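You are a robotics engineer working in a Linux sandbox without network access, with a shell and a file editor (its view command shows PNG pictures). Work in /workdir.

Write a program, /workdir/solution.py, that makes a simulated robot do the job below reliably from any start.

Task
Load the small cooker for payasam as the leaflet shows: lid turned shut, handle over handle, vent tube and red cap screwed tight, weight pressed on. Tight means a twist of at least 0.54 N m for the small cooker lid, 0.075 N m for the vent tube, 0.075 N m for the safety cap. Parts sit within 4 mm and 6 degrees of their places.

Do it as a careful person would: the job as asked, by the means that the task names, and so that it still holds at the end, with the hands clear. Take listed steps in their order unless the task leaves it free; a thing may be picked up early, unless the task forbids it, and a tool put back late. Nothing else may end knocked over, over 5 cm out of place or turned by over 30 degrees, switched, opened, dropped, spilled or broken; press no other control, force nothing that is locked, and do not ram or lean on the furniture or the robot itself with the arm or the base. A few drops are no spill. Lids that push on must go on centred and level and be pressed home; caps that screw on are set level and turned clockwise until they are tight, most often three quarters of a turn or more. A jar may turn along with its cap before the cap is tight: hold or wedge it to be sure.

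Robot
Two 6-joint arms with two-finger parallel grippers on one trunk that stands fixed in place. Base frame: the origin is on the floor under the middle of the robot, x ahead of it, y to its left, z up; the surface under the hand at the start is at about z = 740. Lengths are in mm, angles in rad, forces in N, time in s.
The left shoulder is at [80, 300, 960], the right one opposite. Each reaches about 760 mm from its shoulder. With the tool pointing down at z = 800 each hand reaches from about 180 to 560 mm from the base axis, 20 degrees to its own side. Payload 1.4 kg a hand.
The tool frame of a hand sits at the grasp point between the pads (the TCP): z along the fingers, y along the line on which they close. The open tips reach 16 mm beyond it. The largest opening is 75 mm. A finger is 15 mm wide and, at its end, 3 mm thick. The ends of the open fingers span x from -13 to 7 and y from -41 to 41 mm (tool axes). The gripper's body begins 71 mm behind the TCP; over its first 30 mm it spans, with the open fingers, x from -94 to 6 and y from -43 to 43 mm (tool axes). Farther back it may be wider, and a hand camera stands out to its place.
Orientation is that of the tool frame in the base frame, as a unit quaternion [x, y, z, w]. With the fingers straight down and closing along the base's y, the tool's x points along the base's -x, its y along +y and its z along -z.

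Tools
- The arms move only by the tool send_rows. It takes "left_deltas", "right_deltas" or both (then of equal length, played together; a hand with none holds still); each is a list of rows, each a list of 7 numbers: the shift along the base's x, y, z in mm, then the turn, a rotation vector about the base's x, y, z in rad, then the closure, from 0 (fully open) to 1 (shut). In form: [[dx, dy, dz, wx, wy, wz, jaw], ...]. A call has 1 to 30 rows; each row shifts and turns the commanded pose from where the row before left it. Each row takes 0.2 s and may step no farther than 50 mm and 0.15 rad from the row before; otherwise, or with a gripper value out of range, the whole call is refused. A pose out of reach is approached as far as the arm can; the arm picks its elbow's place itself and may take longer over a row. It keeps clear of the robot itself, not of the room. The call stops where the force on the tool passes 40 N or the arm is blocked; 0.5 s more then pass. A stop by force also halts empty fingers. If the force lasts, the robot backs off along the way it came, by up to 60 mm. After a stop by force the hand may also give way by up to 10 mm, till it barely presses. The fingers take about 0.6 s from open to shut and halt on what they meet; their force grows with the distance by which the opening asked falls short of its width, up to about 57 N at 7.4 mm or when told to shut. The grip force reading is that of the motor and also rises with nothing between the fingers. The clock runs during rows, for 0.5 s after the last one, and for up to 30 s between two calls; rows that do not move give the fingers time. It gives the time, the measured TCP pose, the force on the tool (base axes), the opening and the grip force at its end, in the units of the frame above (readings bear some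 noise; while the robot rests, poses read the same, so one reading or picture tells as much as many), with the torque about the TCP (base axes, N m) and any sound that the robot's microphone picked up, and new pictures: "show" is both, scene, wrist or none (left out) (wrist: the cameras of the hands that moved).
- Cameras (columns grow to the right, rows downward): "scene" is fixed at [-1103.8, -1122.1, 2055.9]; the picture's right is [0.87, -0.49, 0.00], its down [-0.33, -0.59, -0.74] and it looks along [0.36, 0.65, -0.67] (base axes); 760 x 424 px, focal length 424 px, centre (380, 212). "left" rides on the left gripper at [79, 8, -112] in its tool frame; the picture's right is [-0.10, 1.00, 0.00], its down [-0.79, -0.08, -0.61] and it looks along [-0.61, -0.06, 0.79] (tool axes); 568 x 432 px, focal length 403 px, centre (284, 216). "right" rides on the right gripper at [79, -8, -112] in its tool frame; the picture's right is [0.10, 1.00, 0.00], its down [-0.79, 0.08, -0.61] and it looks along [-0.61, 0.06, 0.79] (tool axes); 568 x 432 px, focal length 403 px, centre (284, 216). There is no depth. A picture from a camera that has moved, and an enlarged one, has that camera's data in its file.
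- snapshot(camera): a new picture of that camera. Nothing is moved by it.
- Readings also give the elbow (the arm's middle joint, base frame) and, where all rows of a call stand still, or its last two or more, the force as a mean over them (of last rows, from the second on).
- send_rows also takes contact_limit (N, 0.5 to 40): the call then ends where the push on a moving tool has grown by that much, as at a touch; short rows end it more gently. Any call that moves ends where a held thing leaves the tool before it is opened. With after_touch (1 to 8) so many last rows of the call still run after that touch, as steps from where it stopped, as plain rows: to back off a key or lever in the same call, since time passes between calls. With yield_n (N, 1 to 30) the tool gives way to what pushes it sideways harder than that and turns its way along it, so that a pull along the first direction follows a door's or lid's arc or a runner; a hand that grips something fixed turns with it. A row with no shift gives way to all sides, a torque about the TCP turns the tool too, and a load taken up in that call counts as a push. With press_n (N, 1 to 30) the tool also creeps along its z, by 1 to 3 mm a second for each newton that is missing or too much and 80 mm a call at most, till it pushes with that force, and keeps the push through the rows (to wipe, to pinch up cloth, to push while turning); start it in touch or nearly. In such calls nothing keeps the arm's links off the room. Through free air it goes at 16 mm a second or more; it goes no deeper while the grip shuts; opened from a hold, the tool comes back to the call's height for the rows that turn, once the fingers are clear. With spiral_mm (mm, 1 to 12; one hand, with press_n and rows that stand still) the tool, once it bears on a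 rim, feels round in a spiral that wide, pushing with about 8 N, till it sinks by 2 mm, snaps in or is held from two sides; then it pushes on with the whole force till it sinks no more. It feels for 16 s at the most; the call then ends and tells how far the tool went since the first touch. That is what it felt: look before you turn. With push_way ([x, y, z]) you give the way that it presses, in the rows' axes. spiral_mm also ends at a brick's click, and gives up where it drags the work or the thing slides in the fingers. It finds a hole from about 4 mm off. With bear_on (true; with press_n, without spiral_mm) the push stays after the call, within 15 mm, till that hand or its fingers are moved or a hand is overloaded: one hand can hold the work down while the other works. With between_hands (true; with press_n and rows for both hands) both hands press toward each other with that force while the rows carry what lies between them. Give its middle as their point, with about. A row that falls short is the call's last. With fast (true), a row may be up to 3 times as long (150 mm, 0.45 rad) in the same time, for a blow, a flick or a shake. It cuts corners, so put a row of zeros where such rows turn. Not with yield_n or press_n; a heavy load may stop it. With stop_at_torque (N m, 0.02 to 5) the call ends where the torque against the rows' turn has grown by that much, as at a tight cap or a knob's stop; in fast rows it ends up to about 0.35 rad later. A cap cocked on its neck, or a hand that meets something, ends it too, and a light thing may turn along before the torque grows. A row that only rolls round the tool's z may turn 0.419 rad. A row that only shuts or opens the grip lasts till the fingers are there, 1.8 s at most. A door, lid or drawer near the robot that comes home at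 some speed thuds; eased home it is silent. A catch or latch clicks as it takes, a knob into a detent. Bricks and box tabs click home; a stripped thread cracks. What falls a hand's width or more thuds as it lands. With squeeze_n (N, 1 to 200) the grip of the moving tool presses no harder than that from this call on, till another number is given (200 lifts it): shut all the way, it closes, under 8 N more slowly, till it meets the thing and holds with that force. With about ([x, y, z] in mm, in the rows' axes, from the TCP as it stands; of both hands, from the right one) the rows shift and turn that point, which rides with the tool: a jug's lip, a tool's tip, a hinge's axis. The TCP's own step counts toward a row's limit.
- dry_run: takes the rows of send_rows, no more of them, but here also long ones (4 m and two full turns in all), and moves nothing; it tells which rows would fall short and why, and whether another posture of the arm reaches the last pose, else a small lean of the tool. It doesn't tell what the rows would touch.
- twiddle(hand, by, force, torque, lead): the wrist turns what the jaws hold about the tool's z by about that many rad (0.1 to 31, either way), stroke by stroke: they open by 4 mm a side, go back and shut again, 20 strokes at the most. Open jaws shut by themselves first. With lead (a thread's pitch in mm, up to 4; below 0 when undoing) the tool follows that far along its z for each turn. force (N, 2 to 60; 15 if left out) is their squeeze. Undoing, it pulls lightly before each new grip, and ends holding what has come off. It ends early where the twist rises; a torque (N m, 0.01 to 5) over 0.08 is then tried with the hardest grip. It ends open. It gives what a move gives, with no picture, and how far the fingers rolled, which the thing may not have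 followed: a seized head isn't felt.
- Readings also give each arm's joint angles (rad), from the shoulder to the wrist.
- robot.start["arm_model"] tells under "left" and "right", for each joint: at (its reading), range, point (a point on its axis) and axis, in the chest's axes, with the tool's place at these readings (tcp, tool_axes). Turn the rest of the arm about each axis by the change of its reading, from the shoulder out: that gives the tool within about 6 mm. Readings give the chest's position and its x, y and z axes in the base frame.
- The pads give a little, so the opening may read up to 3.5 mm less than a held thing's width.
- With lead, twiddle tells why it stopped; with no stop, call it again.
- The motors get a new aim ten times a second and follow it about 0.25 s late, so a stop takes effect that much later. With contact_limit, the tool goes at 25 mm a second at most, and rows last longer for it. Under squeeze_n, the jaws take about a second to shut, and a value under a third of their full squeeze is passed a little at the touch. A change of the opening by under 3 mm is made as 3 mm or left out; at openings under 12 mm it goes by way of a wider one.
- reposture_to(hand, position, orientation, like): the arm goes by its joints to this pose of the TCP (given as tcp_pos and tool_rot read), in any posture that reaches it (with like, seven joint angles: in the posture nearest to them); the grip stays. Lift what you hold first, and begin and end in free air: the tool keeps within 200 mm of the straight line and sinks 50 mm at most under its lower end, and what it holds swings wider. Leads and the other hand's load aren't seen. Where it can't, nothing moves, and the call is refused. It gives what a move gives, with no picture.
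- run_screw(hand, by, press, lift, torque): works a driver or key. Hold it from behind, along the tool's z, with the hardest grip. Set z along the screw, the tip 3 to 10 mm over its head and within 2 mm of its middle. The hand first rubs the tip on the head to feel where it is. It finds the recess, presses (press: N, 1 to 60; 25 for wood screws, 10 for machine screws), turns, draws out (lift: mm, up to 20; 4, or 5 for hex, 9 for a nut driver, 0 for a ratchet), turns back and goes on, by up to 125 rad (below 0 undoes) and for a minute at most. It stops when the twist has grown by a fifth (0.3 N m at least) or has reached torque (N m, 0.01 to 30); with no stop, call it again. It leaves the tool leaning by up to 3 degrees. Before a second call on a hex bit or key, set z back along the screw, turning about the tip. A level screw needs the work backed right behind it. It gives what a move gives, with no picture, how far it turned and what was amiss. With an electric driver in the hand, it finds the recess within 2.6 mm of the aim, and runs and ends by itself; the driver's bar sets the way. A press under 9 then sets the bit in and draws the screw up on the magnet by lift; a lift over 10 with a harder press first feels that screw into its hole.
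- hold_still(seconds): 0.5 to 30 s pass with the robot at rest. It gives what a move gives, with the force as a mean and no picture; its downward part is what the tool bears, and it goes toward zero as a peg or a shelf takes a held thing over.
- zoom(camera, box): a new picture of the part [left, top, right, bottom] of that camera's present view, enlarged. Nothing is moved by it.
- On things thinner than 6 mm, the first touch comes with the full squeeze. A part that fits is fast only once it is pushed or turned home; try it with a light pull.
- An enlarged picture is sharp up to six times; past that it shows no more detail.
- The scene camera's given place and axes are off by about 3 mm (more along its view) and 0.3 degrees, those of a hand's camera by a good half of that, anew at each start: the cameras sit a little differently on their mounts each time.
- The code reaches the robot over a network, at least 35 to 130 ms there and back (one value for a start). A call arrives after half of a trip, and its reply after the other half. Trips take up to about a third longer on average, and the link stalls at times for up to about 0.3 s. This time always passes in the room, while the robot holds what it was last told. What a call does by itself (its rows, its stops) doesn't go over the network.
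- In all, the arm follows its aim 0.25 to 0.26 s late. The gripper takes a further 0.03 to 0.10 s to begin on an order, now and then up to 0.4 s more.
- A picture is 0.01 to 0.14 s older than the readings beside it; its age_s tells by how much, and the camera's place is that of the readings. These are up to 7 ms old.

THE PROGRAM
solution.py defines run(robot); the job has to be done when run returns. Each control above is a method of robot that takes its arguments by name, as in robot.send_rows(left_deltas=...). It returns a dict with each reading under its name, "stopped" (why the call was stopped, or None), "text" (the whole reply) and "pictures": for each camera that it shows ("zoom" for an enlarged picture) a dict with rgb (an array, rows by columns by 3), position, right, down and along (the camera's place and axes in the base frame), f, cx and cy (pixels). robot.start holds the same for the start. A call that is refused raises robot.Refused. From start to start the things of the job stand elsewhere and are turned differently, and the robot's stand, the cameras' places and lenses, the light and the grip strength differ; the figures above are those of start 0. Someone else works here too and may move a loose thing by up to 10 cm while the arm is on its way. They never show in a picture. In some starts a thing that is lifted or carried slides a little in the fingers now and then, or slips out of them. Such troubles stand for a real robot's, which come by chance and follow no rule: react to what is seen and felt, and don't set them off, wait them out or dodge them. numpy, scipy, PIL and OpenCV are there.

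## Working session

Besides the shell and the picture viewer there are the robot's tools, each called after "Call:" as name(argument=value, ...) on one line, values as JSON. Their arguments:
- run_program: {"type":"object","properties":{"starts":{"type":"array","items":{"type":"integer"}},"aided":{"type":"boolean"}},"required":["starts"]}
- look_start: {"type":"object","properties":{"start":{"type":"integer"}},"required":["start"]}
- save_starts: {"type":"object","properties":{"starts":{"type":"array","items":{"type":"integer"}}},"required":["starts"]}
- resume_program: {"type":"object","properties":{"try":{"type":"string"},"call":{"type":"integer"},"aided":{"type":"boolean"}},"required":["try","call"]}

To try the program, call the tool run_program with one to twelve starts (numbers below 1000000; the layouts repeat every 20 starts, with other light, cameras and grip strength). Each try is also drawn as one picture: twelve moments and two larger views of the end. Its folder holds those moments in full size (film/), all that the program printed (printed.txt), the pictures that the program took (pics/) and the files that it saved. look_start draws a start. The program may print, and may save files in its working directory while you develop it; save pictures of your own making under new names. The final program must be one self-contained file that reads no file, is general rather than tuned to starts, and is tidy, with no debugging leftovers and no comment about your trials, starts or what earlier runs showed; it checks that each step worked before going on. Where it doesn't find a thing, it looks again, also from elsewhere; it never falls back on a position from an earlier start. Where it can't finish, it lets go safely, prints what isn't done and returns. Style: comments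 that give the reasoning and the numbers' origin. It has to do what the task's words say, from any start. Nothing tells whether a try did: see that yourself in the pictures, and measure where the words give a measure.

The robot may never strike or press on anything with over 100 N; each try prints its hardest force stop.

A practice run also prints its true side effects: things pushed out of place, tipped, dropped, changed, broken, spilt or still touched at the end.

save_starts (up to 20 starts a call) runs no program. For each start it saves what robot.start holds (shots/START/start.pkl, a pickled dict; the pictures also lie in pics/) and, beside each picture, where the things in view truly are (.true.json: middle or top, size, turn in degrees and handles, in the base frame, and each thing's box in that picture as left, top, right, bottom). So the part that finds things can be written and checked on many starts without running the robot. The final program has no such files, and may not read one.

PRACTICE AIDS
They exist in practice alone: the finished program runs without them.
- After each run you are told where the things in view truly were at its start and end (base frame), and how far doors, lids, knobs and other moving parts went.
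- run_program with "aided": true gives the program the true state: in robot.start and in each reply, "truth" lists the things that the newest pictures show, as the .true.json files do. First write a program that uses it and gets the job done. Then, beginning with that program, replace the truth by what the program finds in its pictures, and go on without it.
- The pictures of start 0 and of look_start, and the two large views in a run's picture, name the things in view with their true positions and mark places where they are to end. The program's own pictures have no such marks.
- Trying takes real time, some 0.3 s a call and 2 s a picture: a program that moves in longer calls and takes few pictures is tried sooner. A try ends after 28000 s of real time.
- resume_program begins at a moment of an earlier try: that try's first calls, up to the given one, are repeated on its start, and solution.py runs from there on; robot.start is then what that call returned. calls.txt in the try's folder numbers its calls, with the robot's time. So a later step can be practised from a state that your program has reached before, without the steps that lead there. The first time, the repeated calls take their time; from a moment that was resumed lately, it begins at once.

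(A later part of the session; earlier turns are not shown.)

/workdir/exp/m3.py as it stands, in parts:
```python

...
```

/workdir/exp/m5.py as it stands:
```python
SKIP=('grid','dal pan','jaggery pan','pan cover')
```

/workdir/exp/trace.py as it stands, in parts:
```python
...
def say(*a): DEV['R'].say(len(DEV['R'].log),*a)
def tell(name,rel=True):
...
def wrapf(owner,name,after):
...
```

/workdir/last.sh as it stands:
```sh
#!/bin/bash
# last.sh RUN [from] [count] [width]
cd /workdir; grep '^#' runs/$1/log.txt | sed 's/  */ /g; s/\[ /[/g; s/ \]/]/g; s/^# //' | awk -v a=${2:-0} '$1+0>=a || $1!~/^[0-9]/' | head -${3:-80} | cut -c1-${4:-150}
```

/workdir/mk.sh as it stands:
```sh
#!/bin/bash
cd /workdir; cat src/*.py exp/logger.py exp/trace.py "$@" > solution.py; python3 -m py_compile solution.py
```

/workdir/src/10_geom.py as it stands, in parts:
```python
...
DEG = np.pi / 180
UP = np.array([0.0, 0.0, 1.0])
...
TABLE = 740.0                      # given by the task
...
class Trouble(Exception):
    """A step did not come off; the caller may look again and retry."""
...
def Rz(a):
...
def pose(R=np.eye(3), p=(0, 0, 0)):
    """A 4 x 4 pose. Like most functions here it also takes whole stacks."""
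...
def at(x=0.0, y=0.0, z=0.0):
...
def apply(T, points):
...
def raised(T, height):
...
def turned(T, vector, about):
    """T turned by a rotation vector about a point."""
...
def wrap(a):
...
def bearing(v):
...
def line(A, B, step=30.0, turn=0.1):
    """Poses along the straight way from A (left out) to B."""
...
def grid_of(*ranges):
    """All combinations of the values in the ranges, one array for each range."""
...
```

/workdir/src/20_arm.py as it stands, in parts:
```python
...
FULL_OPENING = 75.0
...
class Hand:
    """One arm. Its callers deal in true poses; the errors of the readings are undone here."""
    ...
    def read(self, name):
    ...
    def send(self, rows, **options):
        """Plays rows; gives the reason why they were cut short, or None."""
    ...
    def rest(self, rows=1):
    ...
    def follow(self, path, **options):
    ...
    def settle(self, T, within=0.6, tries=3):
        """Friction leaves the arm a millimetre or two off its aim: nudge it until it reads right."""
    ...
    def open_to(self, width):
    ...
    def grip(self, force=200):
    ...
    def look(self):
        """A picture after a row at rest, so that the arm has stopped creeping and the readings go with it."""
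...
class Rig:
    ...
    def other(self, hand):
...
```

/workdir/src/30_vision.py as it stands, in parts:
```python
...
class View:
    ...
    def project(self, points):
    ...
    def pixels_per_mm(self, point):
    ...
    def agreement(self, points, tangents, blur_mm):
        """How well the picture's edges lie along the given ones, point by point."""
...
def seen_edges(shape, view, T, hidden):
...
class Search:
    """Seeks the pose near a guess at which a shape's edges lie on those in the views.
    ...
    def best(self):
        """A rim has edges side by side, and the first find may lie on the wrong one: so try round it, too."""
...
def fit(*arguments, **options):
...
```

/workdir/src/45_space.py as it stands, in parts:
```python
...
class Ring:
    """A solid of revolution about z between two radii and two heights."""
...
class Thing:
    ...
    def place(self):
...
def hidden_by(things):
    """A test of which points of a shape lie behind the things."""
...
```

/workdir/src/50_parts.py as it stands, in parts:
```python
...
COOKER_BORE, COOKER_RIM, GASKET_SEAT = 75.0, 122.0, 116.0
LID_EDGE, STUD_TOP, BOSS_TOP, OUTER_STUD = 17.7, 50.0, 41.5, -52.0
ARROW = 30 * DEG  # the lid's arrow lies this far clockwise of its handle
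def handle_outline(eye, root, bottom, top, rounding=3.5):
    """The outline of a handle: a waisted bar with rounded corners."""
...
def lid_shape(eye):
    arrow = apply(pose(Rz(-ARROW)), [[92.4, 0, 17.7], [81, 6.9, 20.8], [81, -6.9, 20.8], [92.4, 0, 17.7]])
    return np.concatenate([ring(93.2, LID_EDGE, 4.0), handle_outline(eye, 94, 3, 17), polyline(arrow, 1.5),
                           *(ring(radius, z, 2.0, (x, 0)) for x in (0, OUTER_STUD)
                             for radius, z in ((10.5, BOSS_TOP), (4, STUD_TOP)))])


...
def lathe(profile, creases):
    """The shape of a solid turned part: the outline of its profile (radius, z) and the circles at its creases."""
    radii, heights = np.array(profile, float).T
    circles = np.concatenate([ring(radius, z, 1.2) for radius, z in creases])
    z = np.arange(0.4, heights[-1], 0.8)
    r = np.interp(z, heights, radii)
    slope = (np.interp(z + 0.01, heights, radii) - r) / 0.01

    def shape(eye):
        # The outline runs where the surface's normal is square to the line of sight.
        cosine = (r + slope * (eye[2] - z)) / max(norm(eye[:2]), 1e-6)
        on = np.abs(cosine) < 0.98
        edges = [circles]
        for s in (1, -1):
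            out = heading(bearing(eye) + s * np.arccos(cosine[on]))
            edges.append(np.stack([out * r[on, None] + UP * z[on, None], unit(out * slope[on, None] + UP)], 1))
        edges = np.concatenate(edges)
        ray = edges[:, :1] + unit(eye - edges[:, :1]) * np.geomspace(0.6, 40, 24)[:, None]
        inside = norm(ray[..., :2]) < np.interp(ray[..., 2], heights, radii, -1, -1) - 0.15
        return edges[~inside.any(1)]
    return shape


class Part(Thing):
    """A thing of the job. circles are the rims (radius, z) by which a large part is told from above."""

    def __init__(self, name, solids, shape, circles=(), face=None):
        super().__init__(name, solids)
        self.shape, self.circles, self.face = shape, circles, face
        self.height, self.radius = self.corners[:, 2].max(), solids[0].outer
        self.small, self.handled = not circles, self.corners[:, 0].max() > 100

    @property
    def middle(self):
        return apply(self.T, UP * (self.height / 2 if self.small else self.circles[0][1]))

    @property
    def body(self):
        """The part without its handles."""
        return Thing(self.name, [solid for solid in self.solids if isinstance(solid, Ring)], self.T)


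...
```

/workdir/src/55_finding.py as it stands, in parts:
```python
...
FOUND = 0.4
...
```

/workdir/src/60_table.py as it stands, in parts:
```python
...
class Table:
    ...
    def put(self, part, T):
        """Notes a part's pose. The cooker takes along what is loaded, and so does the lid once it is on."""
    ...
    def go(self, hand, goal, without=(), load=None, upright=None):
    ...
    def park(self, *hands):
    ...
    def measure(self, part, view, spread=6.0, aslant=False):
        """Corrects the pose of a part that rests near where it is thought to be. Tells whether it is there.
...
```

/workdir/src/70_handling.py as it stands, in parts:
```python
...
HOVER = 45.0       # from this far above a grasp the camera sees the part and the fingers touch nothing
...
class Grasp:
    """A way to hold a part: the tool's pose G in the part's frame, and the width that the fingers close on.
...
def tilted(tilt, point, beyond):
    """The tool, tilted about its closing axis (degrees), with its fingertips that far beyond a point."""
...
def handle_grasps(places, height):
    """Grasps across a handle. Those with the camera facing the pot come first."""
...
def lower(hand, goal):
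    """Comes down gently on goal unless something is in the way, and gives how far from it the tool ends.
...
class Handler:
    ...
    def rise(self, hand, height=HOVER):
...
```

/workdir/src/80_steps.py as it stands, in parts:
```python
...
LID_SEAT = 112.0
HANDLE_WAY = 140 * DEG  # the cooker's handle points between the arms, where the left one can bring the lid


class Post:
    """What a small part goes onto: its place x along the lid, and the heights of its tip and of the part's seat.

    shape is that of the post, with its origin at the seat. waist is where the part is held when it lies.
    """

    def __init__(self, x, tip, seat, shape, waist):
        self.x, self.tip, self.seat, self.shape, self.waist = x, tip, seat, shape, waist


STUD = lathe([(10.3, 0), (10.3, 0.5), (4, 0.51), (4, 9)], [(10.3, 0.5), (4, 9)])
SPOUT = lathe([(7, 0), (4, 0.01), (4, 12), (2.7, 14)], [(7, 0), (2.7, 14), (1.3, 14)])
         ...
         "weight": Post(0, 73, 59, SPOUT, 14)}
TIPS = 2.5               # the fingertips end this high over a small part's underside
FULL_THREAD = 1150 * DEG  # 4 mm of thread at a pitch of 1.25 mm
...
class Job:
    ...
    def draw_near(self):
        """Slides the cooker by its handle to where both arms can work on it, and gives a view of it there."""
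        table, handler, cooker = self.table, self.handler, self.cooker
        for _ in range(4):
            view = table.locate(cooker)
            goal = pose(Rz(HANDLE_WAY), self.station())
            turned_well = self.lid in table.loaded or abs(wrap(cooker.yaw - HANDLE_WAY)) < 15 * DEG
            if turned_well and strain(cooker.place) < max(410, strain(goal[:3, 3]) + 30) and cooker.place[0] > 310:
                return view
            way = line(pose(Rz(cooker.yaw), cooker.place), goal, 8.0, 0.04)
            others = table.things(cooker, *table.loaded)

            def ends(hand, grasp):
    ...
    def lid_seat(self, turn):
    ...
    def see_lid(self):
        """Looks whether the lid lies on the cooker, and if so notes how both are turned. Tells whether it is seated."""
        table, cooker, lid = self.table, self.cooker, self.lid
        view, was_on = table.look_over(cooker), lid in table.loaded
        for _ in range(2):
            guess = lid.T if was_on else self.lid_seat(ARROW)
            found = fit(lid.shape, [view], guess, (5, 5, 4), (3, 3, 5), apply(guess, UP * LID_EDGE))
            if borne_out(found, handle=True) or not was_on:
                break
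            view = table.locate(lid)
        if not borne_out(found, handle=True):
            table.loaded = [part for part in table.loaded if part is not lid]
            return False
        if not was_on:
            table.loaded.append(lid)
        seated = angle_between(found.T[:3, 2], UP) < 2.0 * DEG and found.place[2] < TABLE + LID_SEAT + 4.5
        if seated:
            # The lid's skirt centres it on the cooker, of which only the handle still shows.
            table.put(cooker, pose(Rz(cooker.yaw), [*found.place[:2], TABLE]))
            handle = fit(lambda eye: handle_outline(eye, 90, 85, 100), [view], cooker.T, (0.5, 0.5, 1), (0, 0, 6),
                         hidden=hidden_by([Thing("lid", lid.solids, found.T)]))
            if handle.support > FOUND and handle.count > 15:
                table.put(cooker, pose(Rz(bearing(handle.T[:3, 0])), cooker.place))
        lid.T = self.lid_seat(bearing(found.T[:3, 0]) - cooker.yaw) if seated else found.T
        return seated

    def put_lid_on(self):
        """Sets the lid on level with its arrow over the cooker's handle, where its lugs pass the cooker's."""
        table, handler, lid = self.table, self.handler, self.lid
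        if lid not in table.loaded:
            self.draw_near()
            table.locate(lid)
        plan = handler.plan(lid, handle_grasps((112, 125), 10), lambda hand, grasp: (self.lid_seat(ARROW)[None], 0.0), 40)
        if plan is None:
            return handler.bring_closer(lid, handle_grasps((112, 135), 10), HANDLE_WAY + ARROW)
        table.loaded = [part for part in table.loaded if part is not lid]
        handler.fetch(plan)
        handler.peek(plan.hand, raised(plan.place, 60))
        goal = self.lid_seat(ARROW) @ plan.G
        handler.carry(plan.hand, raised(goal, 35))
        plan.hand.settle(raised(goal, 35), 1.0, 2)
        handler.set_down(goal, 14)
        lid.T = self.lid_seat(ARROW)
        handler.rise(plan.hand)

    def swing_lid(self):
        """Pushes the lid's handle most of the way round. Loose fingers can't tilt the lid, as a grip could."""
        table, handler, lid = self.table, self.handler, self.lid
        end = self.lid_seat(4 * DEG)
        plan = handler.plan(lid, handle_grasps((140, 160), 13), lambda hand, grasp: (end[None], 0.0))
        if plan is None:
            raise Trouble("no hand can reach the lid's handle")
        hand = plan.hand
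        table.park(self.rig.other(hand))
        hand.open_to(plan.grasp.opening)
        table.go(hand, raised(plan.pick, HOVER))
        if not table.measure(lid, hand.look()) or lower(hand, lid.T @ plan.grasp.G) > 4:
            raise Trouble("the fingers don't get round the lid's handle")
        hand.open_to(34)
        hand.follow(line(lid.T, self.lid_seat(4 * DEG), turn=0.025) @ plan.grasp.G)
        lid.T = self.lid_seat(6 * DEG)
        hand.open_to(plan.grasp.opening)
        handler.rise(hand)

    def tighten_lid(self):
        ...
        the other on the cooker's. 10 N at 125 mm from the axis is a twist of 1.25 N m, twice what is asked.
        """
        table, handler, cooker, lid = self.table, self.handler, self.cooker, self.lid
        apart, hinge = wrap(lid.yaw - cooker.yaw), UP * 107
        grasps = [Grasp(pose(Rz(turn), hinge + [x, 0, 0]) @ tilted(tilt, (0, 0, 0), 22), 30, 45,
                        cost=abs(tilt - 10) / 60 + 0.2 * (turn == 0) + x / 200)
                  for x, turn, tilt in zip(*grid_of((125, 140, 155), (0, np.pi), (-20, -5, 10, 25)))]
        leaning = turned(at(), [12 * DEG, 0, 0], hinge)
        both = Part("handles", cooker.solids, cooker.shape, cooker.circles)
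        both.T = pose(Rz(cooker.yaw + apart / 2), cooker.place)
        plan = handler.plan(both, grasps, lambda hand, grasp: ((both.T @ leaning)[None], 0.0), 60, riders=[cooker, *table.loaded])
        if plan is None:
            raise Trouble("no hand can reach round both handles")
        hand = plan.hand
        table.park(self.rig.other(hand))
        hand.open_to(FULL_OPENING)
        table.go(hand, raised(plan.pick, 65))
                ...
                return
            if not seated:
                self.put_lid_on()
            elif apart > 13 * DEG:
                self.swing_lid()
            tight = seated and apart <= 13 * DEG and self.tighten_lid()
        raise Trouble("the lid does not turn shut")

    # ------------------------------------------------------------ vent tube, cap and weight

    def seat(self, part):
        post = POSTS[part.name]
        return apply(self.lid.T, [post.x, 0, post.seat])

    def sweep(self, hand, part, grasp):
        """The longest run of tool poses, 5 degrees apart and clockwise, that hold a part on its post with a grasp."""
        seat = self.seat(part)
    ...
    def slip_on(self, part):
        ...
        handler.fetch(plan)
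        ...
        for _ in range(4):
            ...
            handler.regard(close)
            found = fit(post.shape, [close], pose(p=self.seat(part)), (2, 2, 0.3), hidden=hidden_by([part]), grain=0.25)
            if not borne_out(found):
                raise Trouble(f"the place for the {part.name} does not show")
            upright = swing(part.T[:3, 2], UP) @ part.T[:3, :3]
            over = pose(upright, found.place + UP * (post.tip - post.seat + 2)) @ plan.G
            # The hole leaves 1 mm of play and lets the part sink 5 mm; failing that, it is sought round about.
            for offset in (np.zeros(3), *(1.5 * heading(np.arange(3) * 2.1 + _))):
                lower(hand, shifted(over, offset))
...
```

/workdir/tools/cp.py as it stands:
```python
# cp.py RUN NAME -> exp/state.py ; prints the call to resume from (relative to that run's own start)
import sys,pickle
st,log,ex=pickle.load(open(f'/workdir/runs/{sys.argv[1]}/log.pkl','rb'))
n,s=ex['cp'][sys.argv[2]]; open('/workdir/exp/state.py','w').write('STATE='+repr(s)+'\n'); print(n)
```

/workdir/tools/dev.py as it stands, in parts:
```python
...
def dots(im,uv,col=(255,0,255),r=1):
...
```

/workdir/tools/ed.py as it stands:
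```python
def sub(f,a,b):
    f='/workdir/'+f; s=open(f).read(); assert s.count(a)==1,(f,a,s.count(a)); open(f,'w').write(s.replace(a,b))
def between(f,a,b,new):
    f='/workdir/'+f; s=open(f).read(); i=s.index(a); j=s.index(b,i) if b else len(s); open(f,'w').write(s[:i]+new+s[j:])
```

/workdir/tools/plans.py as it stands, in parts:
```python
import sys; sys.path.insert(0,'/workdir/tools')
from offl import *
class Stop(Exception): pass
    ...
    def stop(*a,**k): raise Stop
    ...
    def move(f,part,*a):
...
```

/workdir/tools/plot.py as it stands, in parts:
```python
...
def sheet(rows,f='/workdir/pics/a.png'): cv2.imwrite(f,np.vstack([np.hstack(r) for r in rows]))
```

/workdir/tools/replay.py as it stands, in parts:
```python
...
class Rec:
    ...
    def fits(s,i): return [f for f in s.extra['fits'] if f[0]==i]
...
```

```bash
cd /workdir && ./last.sh 035_start0 85 48 170; python3 tools/cp.py 035_start0 gasket
```

```text
86 fit regard gasket r s0.90 n75 d[-1.15 -1.04 -0.64] tilt0.8 err[4.23 -2.2 -0.36]
89 fit regard gasket r s0.92 n77 d[-0.09 -0.15 0.19] tilt0.8 err[0.66 -2.34 0.11]
89 fit measure body r s0.63 n102 d[0.96 -0.36 -0.61] tilt0.0 
89 fit measure body r s0.24 n56 d[-0.75 -1.43 -2.14] tilt0.0 
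95 lower 1.5 [2.3 1. 7.2]
101 fit measure cooker r s0.84 n69 d[-0.69 -1.12 -12.03] tilt0.0 err[0.92 -3.56 -12.03]
101 fit measure covered_shape r s0.85 n300 d[-2.11 0.55 -0.02] tilt0.0 
101 fit inspect gasket r s0.93 n264 d[0.02 -0.09 0.2] tilt0.3 err[-0.77 -1.42 0.7]
101 fit inspect lugs_shape r s0.71 n54 d[0.74 0.55 -0.05] tilt0.0 
101 inspect gasket True [-0.72 -0.64 116.2] TRUE[0.29 -0.55 115.5] y-20 t0
101 CHECKPOINT gasket
104 fit see_lid lid r s0.14 n38 d[8.74 -3.98 5.93] tilt0.9 err[-51.33 -410.5 113.93]
104 see_lid False apart123.8 TRUE[60.31 405.18 4.] y-96 t0 TRUE[341.71 -142.45 740.] y140 t0
107 fit measure cooker r s0.72 n53 d[0.52 0.37 -2.09] tilt0.0 err[0.76 -0.96 -2.09]
107 fit measure covered_shape r s0.85 n303 d[0.44 -0.4 0.03] tilt0.0 
112 fit measure lid l s0.72 n169 d[1.01 -0.95 -1.2] tilt0.0 err[1.85 -1.54 -1.2]
112 fit measure lid l s0.75 n176 d[0.98 -0.9 -1.06] tilt0.5 err[1.82 -1.5 -1.06]
112 plan lid left 2.43 pick[390. 148. 765.] z[0.02 0.17 -0.98] place[230. -125. 873.] z[0.17 -0.03 -0.98] w30.0
116 fit measure lid l s0.60 n92 d[1.76 0.92 -0.2] tilt0.0 err[3.61 -0.62 -0.2]
116 fit measure lid l s0.54 n85 d[1.31 1.34 -1.32] tilt0.9 err[3.16 -0.2 -1.32]
118 fit measure lid l s0.62 n45 d[0.47 -0.23 -0.62] tilt0.0 err[4.08 -0.85 -0.62]
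118 fit measure lid l s0.69 n56 d[0.03 -0.67 -3.1] tilt1.6 err[3.64 -1.29 -3.1]
121 lower 0.2 [0.9 -0.1 1.1]
122 grip 30.4 [1.3 -0.4 1.2]
124 fit regard lid l s0.78 n56 d[-1.42 0.89 -1.53] tilt1.6 err[2.7 0.66 -0.19]
126 fit regard lid l s0.80 n57 d[-2.61 -0.38 -4.84] tilt5.4 err[0.43 1.52 -4.68]
126 fit measure body l s0.54 n7 d[4.27 -0.14 0.72] tilt0.0 
126 fit measure body l s0.79 n160 d[0.7 2.95 4.55] tilt0.0 
133 lower 1.5 [1.3 -1.4 4.7]
141 fit see_lid lid r s0.64 n180 d[-0.58 -2.62 0.17] tilt0.4 err[0.39 -0.68 0.17]
141 fit see_lid x r s0.70 n14 d[0.02 -0.05 -0.11] tilt0.0 
141 see_lid True apart29.1 TRUE[-0.59 -0.71 112.] y169 t0 TRUE[342.71 -142.45 740.] y140 t0
141 plan lid right 3.00 pick[204. -118. 876.] z[0. 0. -1.] place[229. -62. 876.] z[0. 0. -1.] w30.0
144 fit measure lid r s0.69 n56 d[0.99 0.53 0.93] tilt0.0 err[1.38 -0.16 0.93]
148 lower 1.0 [-1. -0.3 -0.1]
156 fit see_lid lid r s0.62 n171 d[-1.04 3.34 -0.56] tilt0.3 err[0.31 -1.25 -0.56]
156 fit see_lid x r s0.00 n0 d[0. 0. 0.] tilt0.0 
156 see_lid True apart8.6 TRUE[0.02 -0.49 112.] y149 t0 TRUE[342.12 -138.23 740.] y133 t0
156 plan handles left 2.30 pick[228. -60. 841.] z[0.14 -0.1 -0.98] place[228. -61. 842.] z[0.02 -0.27 -0.96] w30
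161 fit measure lid l s0.62 n70 d[0.84 4.42 0.85] tilt0.0 err[1.15 3.17 0.85]
165 lower 15.6 [-3.6 4. 10.3]
165 TROUBLE the fingers don't get round both handles
171 fit see_lid lid r s0.64 n176 d[-2.55 -5.34 -0.72] tilt0.6 err[0.03 -1.46 -0.72]
171 fit see_lid x r s0.00 n0 d[0. 0. 0.] tilt0.0 
171 see_lid True apart6.1 TRUE[0.69 -0.21 112.] y148 t0 TRUE[340.01 -139.23 740.] y131 t0
171 plan handles left 2.30 pick[227. -60. 841.] z[0.14 -0.1 -0.98] place[226. -61. 842.] z[0.02 -0.27 -0.96] w30
176 fit measure lid l s0.61 n62 d[0.8 5.29 1.1] tilt0.0 err[0.83 3.83 1.1]
180 lower 13.0 [-3.1 2.8 12.]
101
```

```bash
cd /workdir && cat tools/pics.py | head -12; python3 tools/pics.py 035_start0 2 0.9 141 144 156 161
```

```text
import sys; sys.path.insert(0,'tools')
from dev import *
st,log,ex=pickle.load(open(f'runs/{sys.argv[1]}/log.pkl','rb'))
P=[(i+1,p) for i,(n,kw,r) in enumerate(log) for k,p in (r.get('pictures') or {}).items() if k!='scene']
sel=[int(a) for a in sys.argv[4:]]
if sel: P=[p for p in P if p[0] in sel]
print([p[0] for p in P]); ims=[]
for i,p in P[:24]:
    im=np.ascontiguousarray(cv2.resize(p['rgb'],(568,432))[::-1,::-1]); cv2.putText(im,str(i),(5,30),0,1,(255,255,0),2); ims.append(im)
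sheet(ims,int(sys.argv[2]),'a',float(sys.argv[3]),flip=False)
[141, 144, 156, 161]
```

View /workdir/pics/a.png

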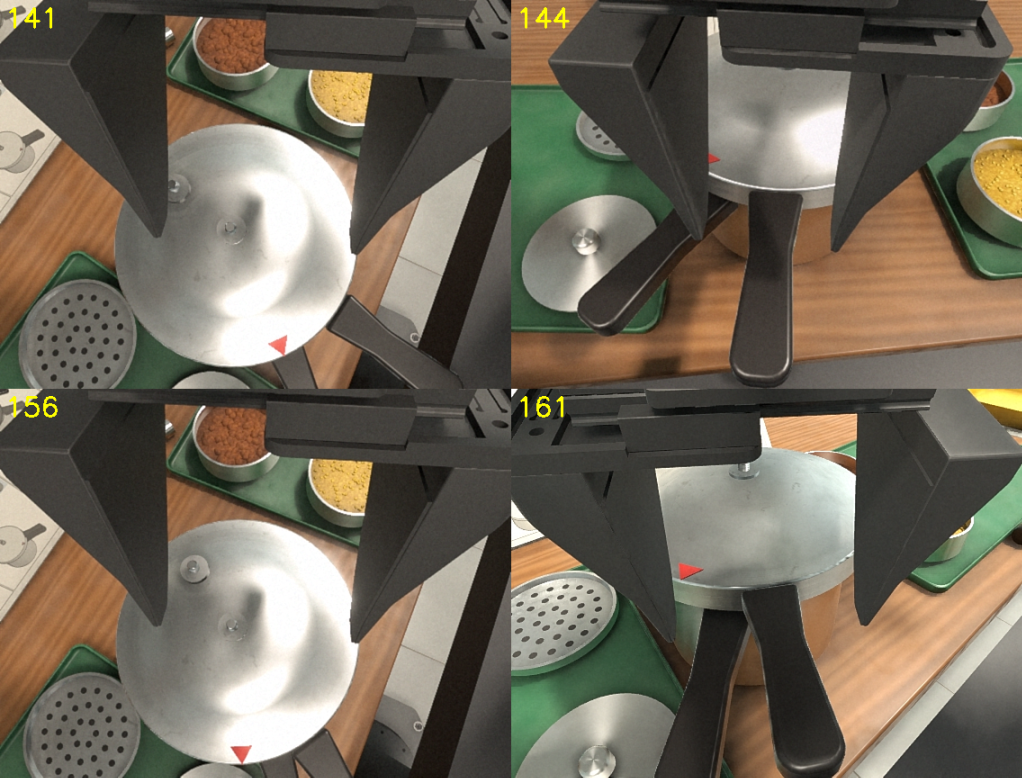

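```bash
cd /workdir && cat > /tmp/e2.py <<'EOF'
import sys; sys.path.insert(0,'/workdir/tools')
from ed import *
between('src/80_steps.py','''        if seated:
            # The lid's skirt centres it''','''    def put_lid_on''','''        if seated:  # the lid's skirt centres it on the cooker
            table.put(cooker, pose(Rz(cooker.yaw), [*found.place[:2], TABLE]))
        lid.T = self.lid_seat(bearing(found.T[:3, 0]) - cooker.yaw) if seated else found.T
        return seated

    @property
    def apart(self):
        """How far the lid has yet to turn."""
        return wrap(self.lid.yaw - self.cooker.yaw)

    def see_handles(self, hand):
        """Notes how lid and cooker are turned, as a hand over their handles sees it."""
        view, cooker, lid = hand.look(), self.cooker, self.lid
        if not self.table.measure(lid, view):
            raise Trouble("the cooker is not where it was")
        shape, hidden, on_top = lambda eye: handle_outline(eye, 84, 85, 100), hidden_by([lid]), lid.T

        def score(T):
            points, tangents = seen_edges(shape, view, T, hidden)
            return view.agreement(points, tangents, 1.0).sum() if len(points) else 0

        guess = max(pose(Rz(lid.yaw + np.arange(-42, 12, 0.7) * DEG), cooker.place), key=score)
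        found = fit(shape, [view], guess, (0.7, 0.7, 1.5), (0, 0, 0.7), hidden=hidden)
        # Where the cooker's handle does not show, it is under the lid's.
        shows = found.support > FOUND and found.count > 12
        self.table.put(cooker, pose(Rz(bearing(apply(found.T, [130, 0, 0]) - cooker.place) if shows else lid.yaw), cooker.place))
        lid.T = on_top

''')
between('src/80_steps.py','''    def swing_lid(self):''','''    # ------------------------------------------------------------ vent tube''','''    def over_handles(self, plan, height):
        if plan is None:
            raise Trouble("no hand can reach the handles")
        self.table.park(self.rig.other(plan.hand))
        plan.hand.open_to(FULL_OPENING)
        self.table.go(plan.hand, raised(plan.pick, height))
        self.see_handles(plan.hand)
        return plan.hand

    def swing_lid(self):
        """Pushes the lid's handle round till the cooker turns along. Loose fingers can't tilt the lid, as a grip could."""
        lid = self.lid
        plan = self.handler.plan(lid, handle_grasps((140, 160), 13), lambda hand, grasp: (self.lid_seat(SWUNG)[None], 0.0))
        hand = self.over_handles(plan, HOVER)
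        if self.apart < SPANNED:
            return
        hand.open_to(plan.grasp.opening)
        if lower(hand, lid.T @ plan.grasp.G) > 4:
            raise Trouble("the fingers don't get round the lid's handle")
        hand.open_to(34)
        hand.follow(line(lid.T, self.lid_seat(SWUNG), turn=0.025) @ plan.grasp.G)
        lid.T = self.lid_seat(SWUNG + 3 * DEG)
        hand.open_to(FULL_OPENING)
        self.handler.rise(hand)
        self.see_handles(hand)

    def tighten_lid(self):
        """Squeezes the two handles into line, and then the lid against its stop. Tells whether it met that.

        For the second squeeze the fingers lean by 12 degrees, so that one bears on the lid's handle alone and
        the other on the cooker's. 10 N at 115 mm from the axis is a twist of 1.15 N m, twice what is asked.
        """
        table, cooker, lid, hinge = self.table, self.cooker, self.lid, UP * 107
        grasps = [Grasp(pose(Rz(turn), hinge + [x, 0, 0]) @ tilted(tilt, (0, 0, 0), 20), 30, 45, cost=(x + abs(tilt) / 3) / 30)
                  for x, turn, tilt in zip(*grid_of((112, 118, 125, 135), (0, np.pi), (-30, -15, 0, 15, 30, 40)))]
        leaning = turned(at(), [12 * DEG, 0, 0], hinge)
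        both = Part("handles", cooker.solids + [Ring(0, 93, LID_SEAT, LID_SEAT + 18)], cooker.shape, cooker.circles)
        both.T = pose(Rz(cooker.yaw + self.apart / 2), cooker.place)
        plan = self.handler.plan(both, grasps, lambda hand, grasp: ((both.T @ leaning)[None], 0.0), 60, riders=[cooker, *table.loaded])
        hand = self.over_handles(plan, 65)
        if self.apart > SPANNED + 2 * DEG:
            return False
        between = pose(Rz(cooker.yaw + self.apart / 2), cooker.place)
        if lower(hand, between @ plan.grasp.G) > 5:
            raise Trouble("the fingers don't get round both handles")
        in_line = hand.grip(16)
        hand.open_to(54)
        hand.move(between @ leaning @ plan.grasp.G, 5)
        hand.settle(between @ leaning @ plan.grasp.G, 1.0, 2)
        at_stop = hand.grip(10)
        hand.open_to(FULL_OPENING)
        hand.move(between @ plan.grasp.G, 5)
        table.put(cooker, between)
        lid.T = self.lid_seat(0)
        self.handler.rise(hand, 65)
        self.see_handles(hand)
        # The handles are 30 mm wide. Slanted across both they measure 37 mm, or 32 if the lid slid on.
        return in_line < 34 and 34 < at_stop < 41 and abs(self.apart) < 4 * DEG

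    def close_lid(self):
        for _ in range(10):
            if not self.see_lid():
                self.put_lid_on()
            elif self.apart > SPANNED:
                self.swing_lid()
            elif self.tighten_lid():
                return
        raise Trouble("the lid does not turn shut")

''')
sub('src/80_steps.py','HANDLE_WAY = 140','''SWUNG = 6 * DEG         # the lid is pushed round till it is this far from shut, should the cooker stand still
SPANNED = 18 * DEG      # handles that far apart fit between the open fingers with 4 mm to spare on each side
HANDLE_WAY = 140''')
EOF
python3 /tmp/e2.py; cat > exp/m6.py <<'EOF'
_g=Hand.grip
def _grip(h,force=200):
    if force in (16,10):
        for f in (2,3,4,5,6,8,10,16):
            if f<force: _g(h,f); h.send(h.rest(5)); say('  step',f,h.width,h.read('gripper_force'))
    return _g(h,force)
Hand.grip=_grip
EOF
cat >> exp/m3.py <<'EOF'
wrapf(Job,'see_handles',lambda r,s,h:say('see_handles',f'lid{s.lid.yaw/DEG:.1f} apart{s.apart/DEG:.1f}',tell('lid'),tell('cooker')))
EOF
python3 tools/cp.py 035_start0 gasket; ./mk.sh exp/state.py exp/m5.py exp/m6.py exp/m3.py; python3 tools/plans.py 0 3 2>&1 | cut -c1-100 | tail -4
```

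```text
101
0 [ 338. -140.] r1.9 r2.4 r2.2 r3.0 r1.5 | lid l2.5 r3.0 r-0.7 | v[245, 235, 215] r-0.5 r2.3 | r[245
3 [338. -70.] l1.9 r2.4 r2.2 l3.0 r1.5 | lid l2.7 l3.0 r-1.0 | v[245, 235, 215] r0.9 r2.3 | r[245, 2
```

```bash
cd /workdir && python3 - <<'EOF'
import sys; sys.path.insert(0,'/workdir/tools')
from ed import *
sub('src/80_steps.py','cooker.solids + [Ring(0, 93, LID_SEAT, LID_SEAT + 18)], cooker.shape','cooker.solids, cooker.shape')
EOF
./mk.sh exp/state.py exp/m5.py exp/m6.py exp/m3.py
```

```text
(no output)
```

Call:
resume_program(try="035_start0", call=101, aided=true)

```text
start 0: the program ran to its end; ended at 900 s after 354 calls; force stops 0; side effects: none; picture: runs/036_start0/film.png
truly, at the start (base frame, mm): small cooker middle [395.0, -180.0, 801.0], turned 180.0 degrees; cooker grid middle [454.0, 11.0, 753.0], turned 84.0 degrees; dal pan middle [310.0, -365.0, 762.0], turned 90.0 degrees; jaggery pan middle [460.0, -365.0, 762.0], turned 90.0 degrees; pan cover middle [295.0, 29.0, 757.0], turned 84.0 degrees; rubber gasket middle [439.0, -609.0, 749.0], turned -110.0 degrees; small cooker lid middle [397.0, 215.0, 769.0], turned -96.0 degrees; vent tube middle [561.0, -339.0, 750.0], turned 65.0 degrees; safety cap middle [418.0, -455.0, 751.0], turned -110.0 degrees; whistle weight middle [222.0, -461.0, 752.0], turned 89.0 degrees; green tray middle [390.0, 159.0, 746.0], turned -96.0 degrees; green tray middle [385.0, -505.0, 746.0], turned -90.0 degrees; cooker leaflet middle [702.0, -187.0, 873.0], turned -93.0 degrees
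truly, at the end (base frame, mm): small cooker middle [309.0, -118.0, 801.0], turned 142.0 degrees; cooker grid middle [454.0, 11.0, 753.0], turned 84.0 degrees; dal pan middle [310.0, -365.0, 762.0], turned 90.0 degrees; jaggery pan middle [460.0, -365.0, 762.0], turned 90.0 degrees; pan cover middle [295.0, 29.0, 757.0], turned 84.0 degrees; rubber gasket middle [342.0, -146.0, 861.0], turned -21.0 degrees; small cooker lid middle [306.0, -114.0, 877.0], turned 140.0 degrees; vent tube middle [285.0, -587.0, 760.0], turned 25.0 degrees; safety cap middle [418.0, -455.0, 751.0], turned -110.0 degrees; whistle weight middle [222.0, -461.0, 752.0], turned 89.0 degrees; green tray middle [385.0, -505.0, 746.0], turned -90.0 degrees; yellow tray middle [390.0, -915.0, 757.0], turned -90.0 degrees; green tray middle [390.0, 159.0, 746.0], turned -96.0 degrees
Trouble: the place for the vent tube does not show.
Trouble: the place for the vent tube does not show.
Trouble: the place for the vent tube does not show.
Trouble: the place for the vent tube does not show.
Trouble: the place for the vent tube does not show.
Trouble: the place for the vent tube does not show.
CRASH Trouble('the place for the vent tube does not show')
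```

```bash
cd /workdir && ./last.sh 036_start0 38 200 150 | grep -vE "fit (measure|see_)" | head -75
```

```text
43 see_lid True apart28.5 TRUE[-0.59 0.29 112.] y169 t0 TRUE[343.71 -144.45 740.] y140 t0
43 plan lid right 3.00 pick[206. -118. 876.] z[0. 0. -1.] place[227. -67. 876.] z[0. 0. -1.] w30.0
46 see_handles lid169.2 apart29.3 TRUE[-0.59 0.29 112.] y169 t0 TRUE[343.71 -144.45 740.] y140 t0
51 lower 2.1 [0.9 1.2 -0.5]
57 see_handles lid152.1 apart16.8 TRUE[0.19 0.66 112.] y152 t0 TRUE[343.19 -141.19 740.] y135 t0
60 see_lid True apart16.0 TRUE[0.19 0.66 112.] y152 t0 TRUE[343.19 -141.19 740.] y135 t0
60 plan handles right -0.73 pick[255. -78. 843.] z[0. 0. -1.] place[254. -78. 843.] z[-0.12 -0.17 -0.98] w30
64 see_handles lid152.0 apart16.8 TRUE[0.19 0.66 112.] y152 t0 TRUE[343.19 -141.19 740.] y135 t0
68 lower 1.4 [-0.3 0.2 0.2]
69 grip 39.5 [0.6 1.2 1.2]
70 step 2 39.5 3.8
71 grip 39.5 [0.8 1.7 -0.4]
72 step 3 39.5 4.2
73 grip 39.5 [0.2 1.6 -0.2]
74 step 4 39.5 4.1
75 grip 39.5 [0.6 2.6 -0.3]
76 step 5 39.5 3.6
77 grip 36.1 [-1.3 -1.1 -1.4]
78 step 6 36.1 3.7
79 grip 31.3 [-0.4 -0.3 0.5]
80 step 8 31.3 6.7
81 grip 31.3 [0.2 0.1 -0.6]
82 step 10 31.1 6.8
83 grip 30.4 [-0.9 -0.6 0.3]
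87 grip 36.1 [-0.2 -1.7 -2.4]
88 step 2 36.1 3.9
89 grip 36.1 [-0.7 -1.3 -0.1]
90 step 3 36.1 3.9
91 grip 36.1 [-0.9 -1.4 -2.5]
92 step 4 36.1 3.3
93 grip 36.1 [-1.1 -1.5 -2.4]
94 step 5 36.1 3.7
95 grip 36.1 [-0.7 -1.6 -1.4]
96 step 6 36.1 3.7
97 grip 34.4 [0.1 -0.1 1.4]
98 step 8 34.4 8.6
99 grip 34.4 [0. 0.1 0.2]
104 see_handles lid140.2 apart0.0 TRUE[0.12 -0.57 112.] y140 t0 TRUE[342.65 -144.29 740.] y142 t0
104 tighten True
104 CHECKPOINT lid
109 fit on_post vent tube r s0.31 n78 d[-0.89 0.45 -5.88] tilt6.8 err[-219.89 193.04 156.01]
109 on_post vent tube None TRUE[218.35 -194.71 10.] y65 t90 TRUE[342.65 -144.29 740.] y142 t0
114 small vent tube s0.79 n151 tilt90 err [2.88 -1.75 -3.45]
114 plan vent tube right 0.55 pick[563. -339. 760.] z[-0.1 -0.59 -0.8] place[295. -588. 765.] z[-0.58 -0.21 -0.78] w20
134 lower 1.7 [1.2 -0.1 1.2]
135 grip 18.9 [-3.4 -0.4 0.2]
142 lower 4.8 [1.4 1.9 6.6]
149 small vent tube s0.81 n198 tilt1 err [2.87 -2.9 3.97]
149 plan vent tube right 2.34 pick[289. -590. 763.] z[0. 0. -1.] place[344. -148. 912.] z[0. 0. -1.] w20
160 lower 0.4 [-0.4 1. 0.3]
161 grip 19.3 [-0.5 0.6 -0.3]
168 fit regard vent tube r s0.53 n89 d[0.41 -0.14 -0.29] tilt0.7 err[2.29 -1.37 -0.65]
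168 fit regard vent tube r s0.51 n87 d[0.33 -0.06 -0.54] tilt0.9 err[2.18 -1.26 -0.9]
168 fit slip_on shape r s0.28 n27 d[0.71 -0.74 -0.02] tilt0.0 
168 TROUBLE the place for the vent tube does not show
174 lower 1.2 [-1.9 1.6 0.7]
180 fit on_post vent tube r s0.38 n94 d[-0.43 0.34 -4.99] tilt6.6 err[55.42 441.68 146.9]
180 on_post vent tube None TRUE[-56.65 -442.71 20.] y26 t0 TRUE[342.65 -144.29 740.] y142 t0
184 small vent tube s0.79 n191 tilt1 err [3.74 -1.11 1.83]
184 plan vent tube right 2.34 pick[289. -588. 763.] z[0. 0. -1.] place[344. -147. 912.] z[0. 0. -1.] w20
195 lower 1.0 [-1.2 0.3 0.3]
196 grip 19.3 [0.1 -0.4 0.2]
202 fit regard vent tube r s0.57 n97 d[0.2 0.15 0.33] tilt0.3 err[1.56 -2.35 -1.51]
202 fit regard vent tube r s0.56 n95 d[0.21 0.1 0.41] tilt0.3 err[1.58 -2.39 -1.43]
202 fit slip_on shape r s0.22 n21 d[1.03 -1.06 -0.01] tilt0.0 
202 TROUBLE the place for the vent tube does not show
208 lower 1.0 [-1.2 -0.7 0.2]
214 fit on_post vent tube r s0.29 n72 d[-0.44 0.3 -4.89] tilt6.7 err[56.74 441.3 147.]
214 on_post vent tube None TRUE[-57.65 -442.71 20.] y26 t0 TRUE[342.65 -144.29 740.] y142 t0
218 small vent tube s0.82 n199 tilt1 err [3.89 -1. 2.09]
218 plan vent tube right 2.34 pick[288. -588. 763.] z[0. 0. -1.] place[344. -147. 912.] z[0. 0. -1.] w20
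235 lower 0.8 [-0.4 0. 0.7]
236 grip 19.3 [-1.2 2. 1.3]
241 fit regard vent tube r s0.50 n85 d[-0.32 0.85 -0.76] tilt0.3 err[2.01 -2.84 -0.76]
241 fit regard vent tube r s0.47 n80 d[-0.35 0.8 -0.82] tilt0.5 err[1.98 -2.84 -0.82]
```

```bash
cd /workdir && cat tools/fits.py | head -12; grep -ciE "crack|thud|click" runs/036_start0/log.txt; python3 tools/pics.py 036_start0 2 0.9 109 167 168 202
```

```text
import sys; sys.path.insert(0,'/workdir/tools')
from replay import *
r=Rec(sys.argv[1]); ims=[]
for i in map(int,sys.argv[4:]):
    v=r.view(i); k=2; im=cv2.resize(u8(v),None,fx=k,fy=k,interpolation=cv2.INTER_CUBIC)
    for f,col in zip(r.fits(i),[(255,0,255),(0,255,255),(255,255,0),(255,0,0)]):
        sh=PARTS[f[1]].shape if f[1] in PARTS else globals().get(f[1])
        if sh: dots(im,(v.project(seen_edges(sh,v,f[2],None)[0])+.5)*k-.5,col,1.3)
    im=np.ascontiguousarray(cv2.resize(im,(1136,864))[::-1,::-1]); cv2.putText(im,str(i),(5,60),0,2,(255,255,0),3); ims.append(im)
sheet(ims,int(sys.argv[2]),'a',float(sys.argv[3])/2,flip=False)
0
[109, 167, 168, 202]
```

View /workdir/pics/a.png

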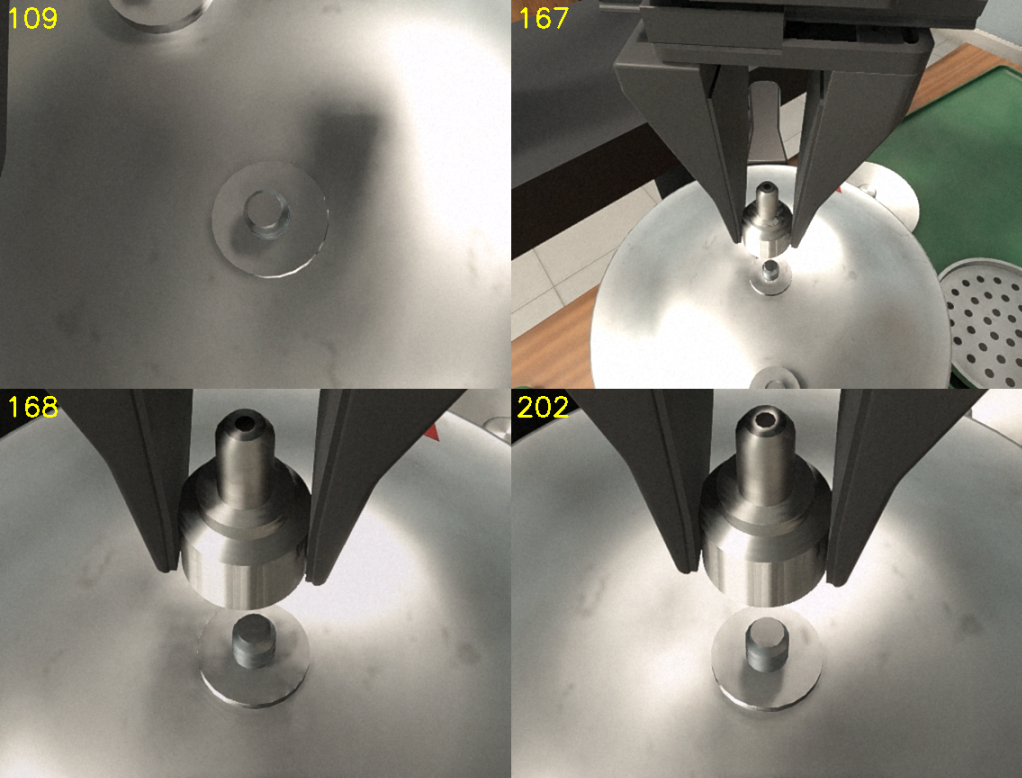

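```bash
cd /workdir && cat > tools/stud.py <<'EOF'
import sys; sys.path.insert(0,'/workdir/tools')
from replay import *
def crop(v,T,shape,k=5,half=70,col=(255,0,255)):
    c=v.project(apply(T,UP*4)); x0,y0=(c-half).astype(int)
    im=cv2.resize(np.pad(u8(v),((half,half),(half,half),(0,0)))[y0+half:y0+3*half,x0+half:x0+3*half],None,fx=k,fy=k,interpolation=cv2.INTER_CUBIC)
    dots(im,(v.project(seen_edges(shape,v,T,None)[0])-[x0,y0]+.5)*k-.5,col,1.6)
    return np.ascontiguousarray(im[::-1,::-1])
if __name__=='__main__':
    r=Rec('036_start0'); ims=[]
    for i in (168,202):
        v=r.view(i); f=[f for f in r.fits(i) if f[1]=='shape'][0]; print(v.rgb.shape,v.pixels_per_mm(f[2][:3,3]))
        ims.append(crop(v,f[2],STUD,3,95))
    sheet(ims,2,'a',1,flip=False)
EOF
python3 tools/stud.py; sed -n 1,30p tools/replay.py | cut -c1-200
```

```text
(432, 568, 3) 5.996424930598917
(432, 568, 3) 6.0153764588209375
import sys; sys.path.insert(0,'/workdir/tools')
from offl import *
PARTS={p.name:p for p in make_parts()}
class Rec:
    "a logged run; views are rebuilt with the logged calibration. Call numbers count from 1."
    def __init__(s,run):
        s.start,s.log,s.extra=pickle.load(open(f'/workdir/runs/{run}/log.pkl','rb')); s.rig=Rig(FakeRobot(s.start))
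        for h,c in zip(s.rig.hands,s.extra['cal']): h.offsets,h.stand,h.mount=c[0],c[1] if np.ndim(c[1])==2 else pose(p=c[1]),c[2]
    def side(s,i):
        n,kw,r=s.log[i-1]; return kw.get('camera') or ('left' if 'left_deltas' in kw else 'right')
    def shots(s): return [i+1 for i,(n,kw,r) in enumerate(s.log) if n=='snapshot' or kw.get('show')]
    def view(s,i):
        n,kw,r=s.log[i-1]; h=getattr(s.rig,s.side(i)); j=i-1
        while 'left_tcp_pos' not in s.log[j][2]: j-=1
        s.rig.reply=s.log[j][2]
        h.whole=s.log[max(c for c in s.shots() if c<=i and s.side(c)==h.side)-1][2]['pictures'][h.side]
        v=View(h,r['pictures']['zoom' if n=='zoom' else h.side])
        for f in s.extra.get('fits',[]):
            if f[0]==i: h.stand=shifted(h.stand,f[4][:3,3]-v.eye); v.update(); break
        return v
    def fits(s,i): return [f for f in s.extra['fits'] if f[0]==i]
    def survey(s): return [s.view(i) for i in s.shots()[:16]]
    def truth(s,i):
        d={}
        for n,kw,r in s.log[:i]:
            for t in r.get('truth') or []:
                nm=t['name']
                if nm=='green tray': nm='trayL' if t['centre'][1]>-100 else 'trayR'
                d[nm]=t
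        return d
```

View /workdir/pics/a.png

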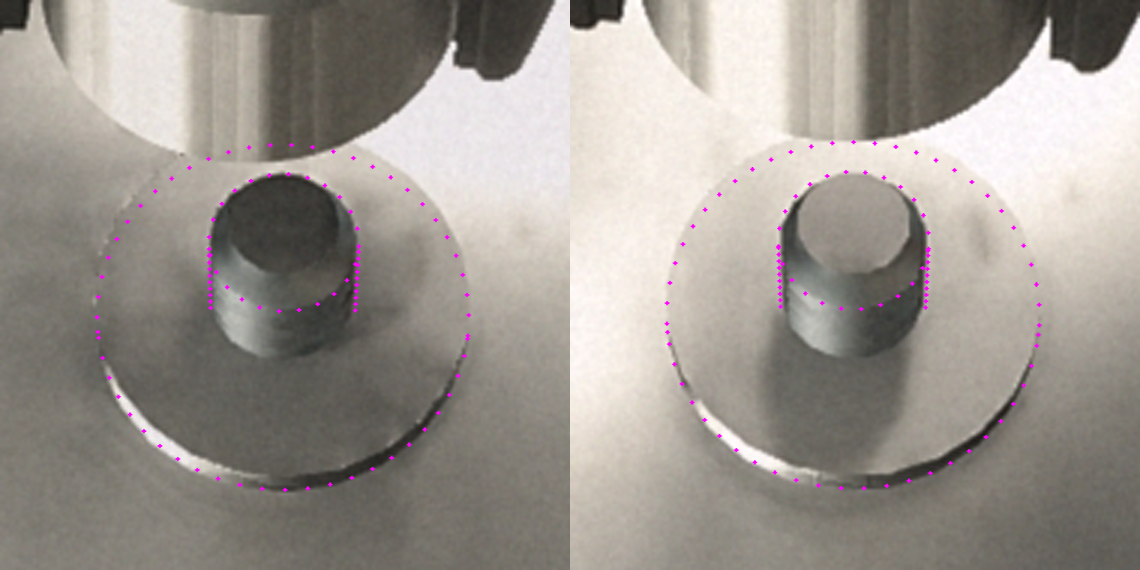

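```bash
cd /workdir && cat > /tmp/t7.py <<'EOF'
import sys; sys.path.insert(0,'/workdir/tools')
from stud import *
r=Rec('036_start0'); V=[]
for f in r.extra['fits']:
    if f[1]=='shape': V.append((r.view(f[0]),f[2]))
print(len(V))
def mk(h,c,rt,rs,rb,w): return lathe([(rb,0),(rb,w),(rs,w+.01),(rs,w+h-c),(rt,w+h)],[(rb,0),(rb,w),(rs,w+.01),(rt,w+h)])
def score(p):
    sh=mk(*p); return np.mean([Search(sh,[v],raised(T,0.5-p[5]),(1,1,.3),grain=.25).best().support for v,T in V[:4]])
p=[8.5,2,3,3.95,10.3,1.5]; best=score(p); print(best)
for it in range(2):
  for k,st in enumerate((.5,.4,.1,.1,.1,.3)):
    for s in (1,-1):
        while 1:
            q=list(p); q[k]+=s*st/(it+1); sc=score(q)
            if sc>best+.003: p,best=q,sc
            else: break
print(np.round(p,2),best)
sh=mk(*p); sheet([crop(v,fit(sh,[v],raised(T,0.5-p[5]),(1,1,.3),grain=.25).T,sh,2,95) for v,T in V[:3]],3,'a',1,flip=False)
EOF
python3 /tmp/t7.py
```

```text
6
0.4727891156462585
[ 9.    2.    2.95  3.9  10.4   1.95] 0.6688741721854304
```

View /workdir/pics/a.png

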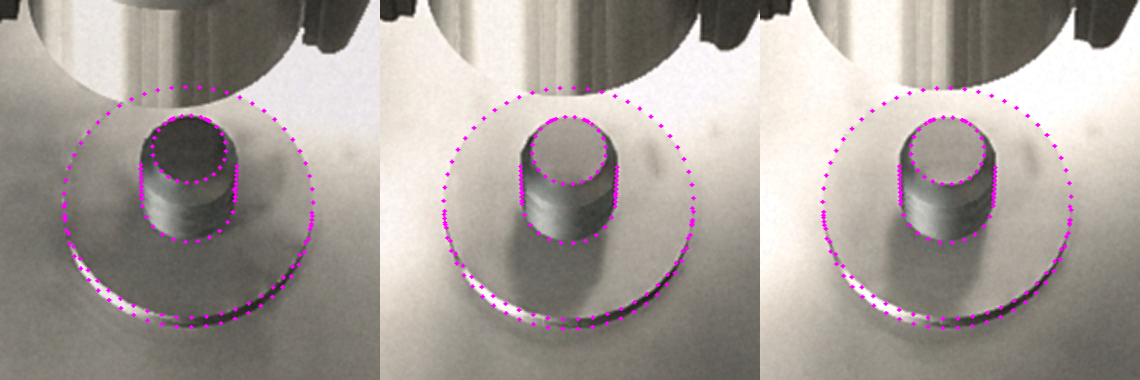

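```bash
cd /workdir && cat > /tmp/e3.py <<'EOF'
import sys; sys.path.insert(0,'/workdir/tools')
from ed import *
sub('src/50_parts.py','z = np.arange(0.4, heights[-1], 0.8)','z = np.arange(heights[0] + 0.4, heights[-1], 0.8)')
sub('src/50_parts.py','17.7, 50.0, 41.5, -52.0','17.7, 50.0, 41.0, -52.0')
sub('src/50_parts.py','((10.5, BOSS_TOP), (4, STUD_TOP))','((10.4, BOSS_TOP), (3.9, STUD_TOP - 2))')
sub('src/50_parts.py','class Part(Thing):','''STUD = lathe([(10.4, -2), (10.4, 0), (3.9, 0.01), (3.9, 7), (2.95, 9)], [(10.4, -2), (10.4, 0), (3.9, 0.01), (2.95, 9)])


class Part(Thing):''')
between('src/80_steps.py','class Post:','TIPS = 2.5','''class Post:
    """What a small part goes onto: its place x along the lid, and the heights over the boss there of its tip
    and of the part's seat. waist is where the part is held when it lies.
    """

    def __init__(self, x, tip, seat, waist):
        self.x, self.tip, self.seat, self.waist = x, tip, seat, waist


POSTS = {"vent tube": Post(0, 9, 0, 9), "red cap": Post(OUTER_STUD, 9, 0, 8), "weight": Post(0, 32, 18, 14)}
''')
sub('src/80_steps.py','[post.x, 0, post.seat]','[post.x, 0, BOSS_TOP + post.seat]')
sub('src/80_steps.py','''            found = fit(post.shape, [close], pose(p=self.seat(part)), (2, 2, 0.3), hidden=hidden_by([part]), grain=0.25)
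''','''            found = fit(self.vent.shape if part is self.weight else STUD, [close], pose(p=self.seat(part) - UP * post.seat),
                        (2, 2, 0.3), hidden=hidden_by([part]), grain=0.25)
''')
sub('src/80_steps.py','found.place + UP * (post.tip - post.seat + 2)','found.place + UP * (post.tip + 2)')
sub('src/80_steps.py','''        for _ in range(4):
            hand.settle(pose(yaw''','''        for phase in range(4):
            hand.settle(pose(yaw''')
sub('src/80_steps.py','np.arange(3) * 2.1 + _','np.arange(3) * 2.1 + phase')
sub('src/80_steps.py','at_stop = hand.grip(10)','at_stop = hand.grip(8)')
sub('src/80_steps.py','10 N at 115 mm from the axis is a twist of 1.15 N m, twice what is asked.','8 N at 112 mm from the axis is a twist of 0.9 N m, well over what is asked.')
sub('src/80_steps.py','''Slanted across both they measure 37 mm, or 32 if the lid slid on.
        return in_line < 34 and 34 < at_stop < 41''','''Slanted across both they measure 36 mm, or 32 if the lid slid on.
        return in_line < 34 and 33 < at_stop < 41''')
EOF
python3 /tmp/e3.py; cat tools/cp.py; python3 tools/cp.py 036_start0 lid; grep -c . runs/036_start0/calls.txt; ./mk.sh exp/state.py exp/m5.py exp/m3.py
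```

```text
# cp.py RUN NAME -> exp/state.py ; prints the call to resume from (relative to that run's own start)
import sys,pickle
st,log,ex=pickle.load(open(f'/workdir/runs/{sys.argv[1]}/log.pkl','rb'))
n,s=ex['cp'][sys.argv[2]]; open('/workdir/exp/state.py','w').write('STATE='+repr(s)+'\n'); print(n)
104
455
```

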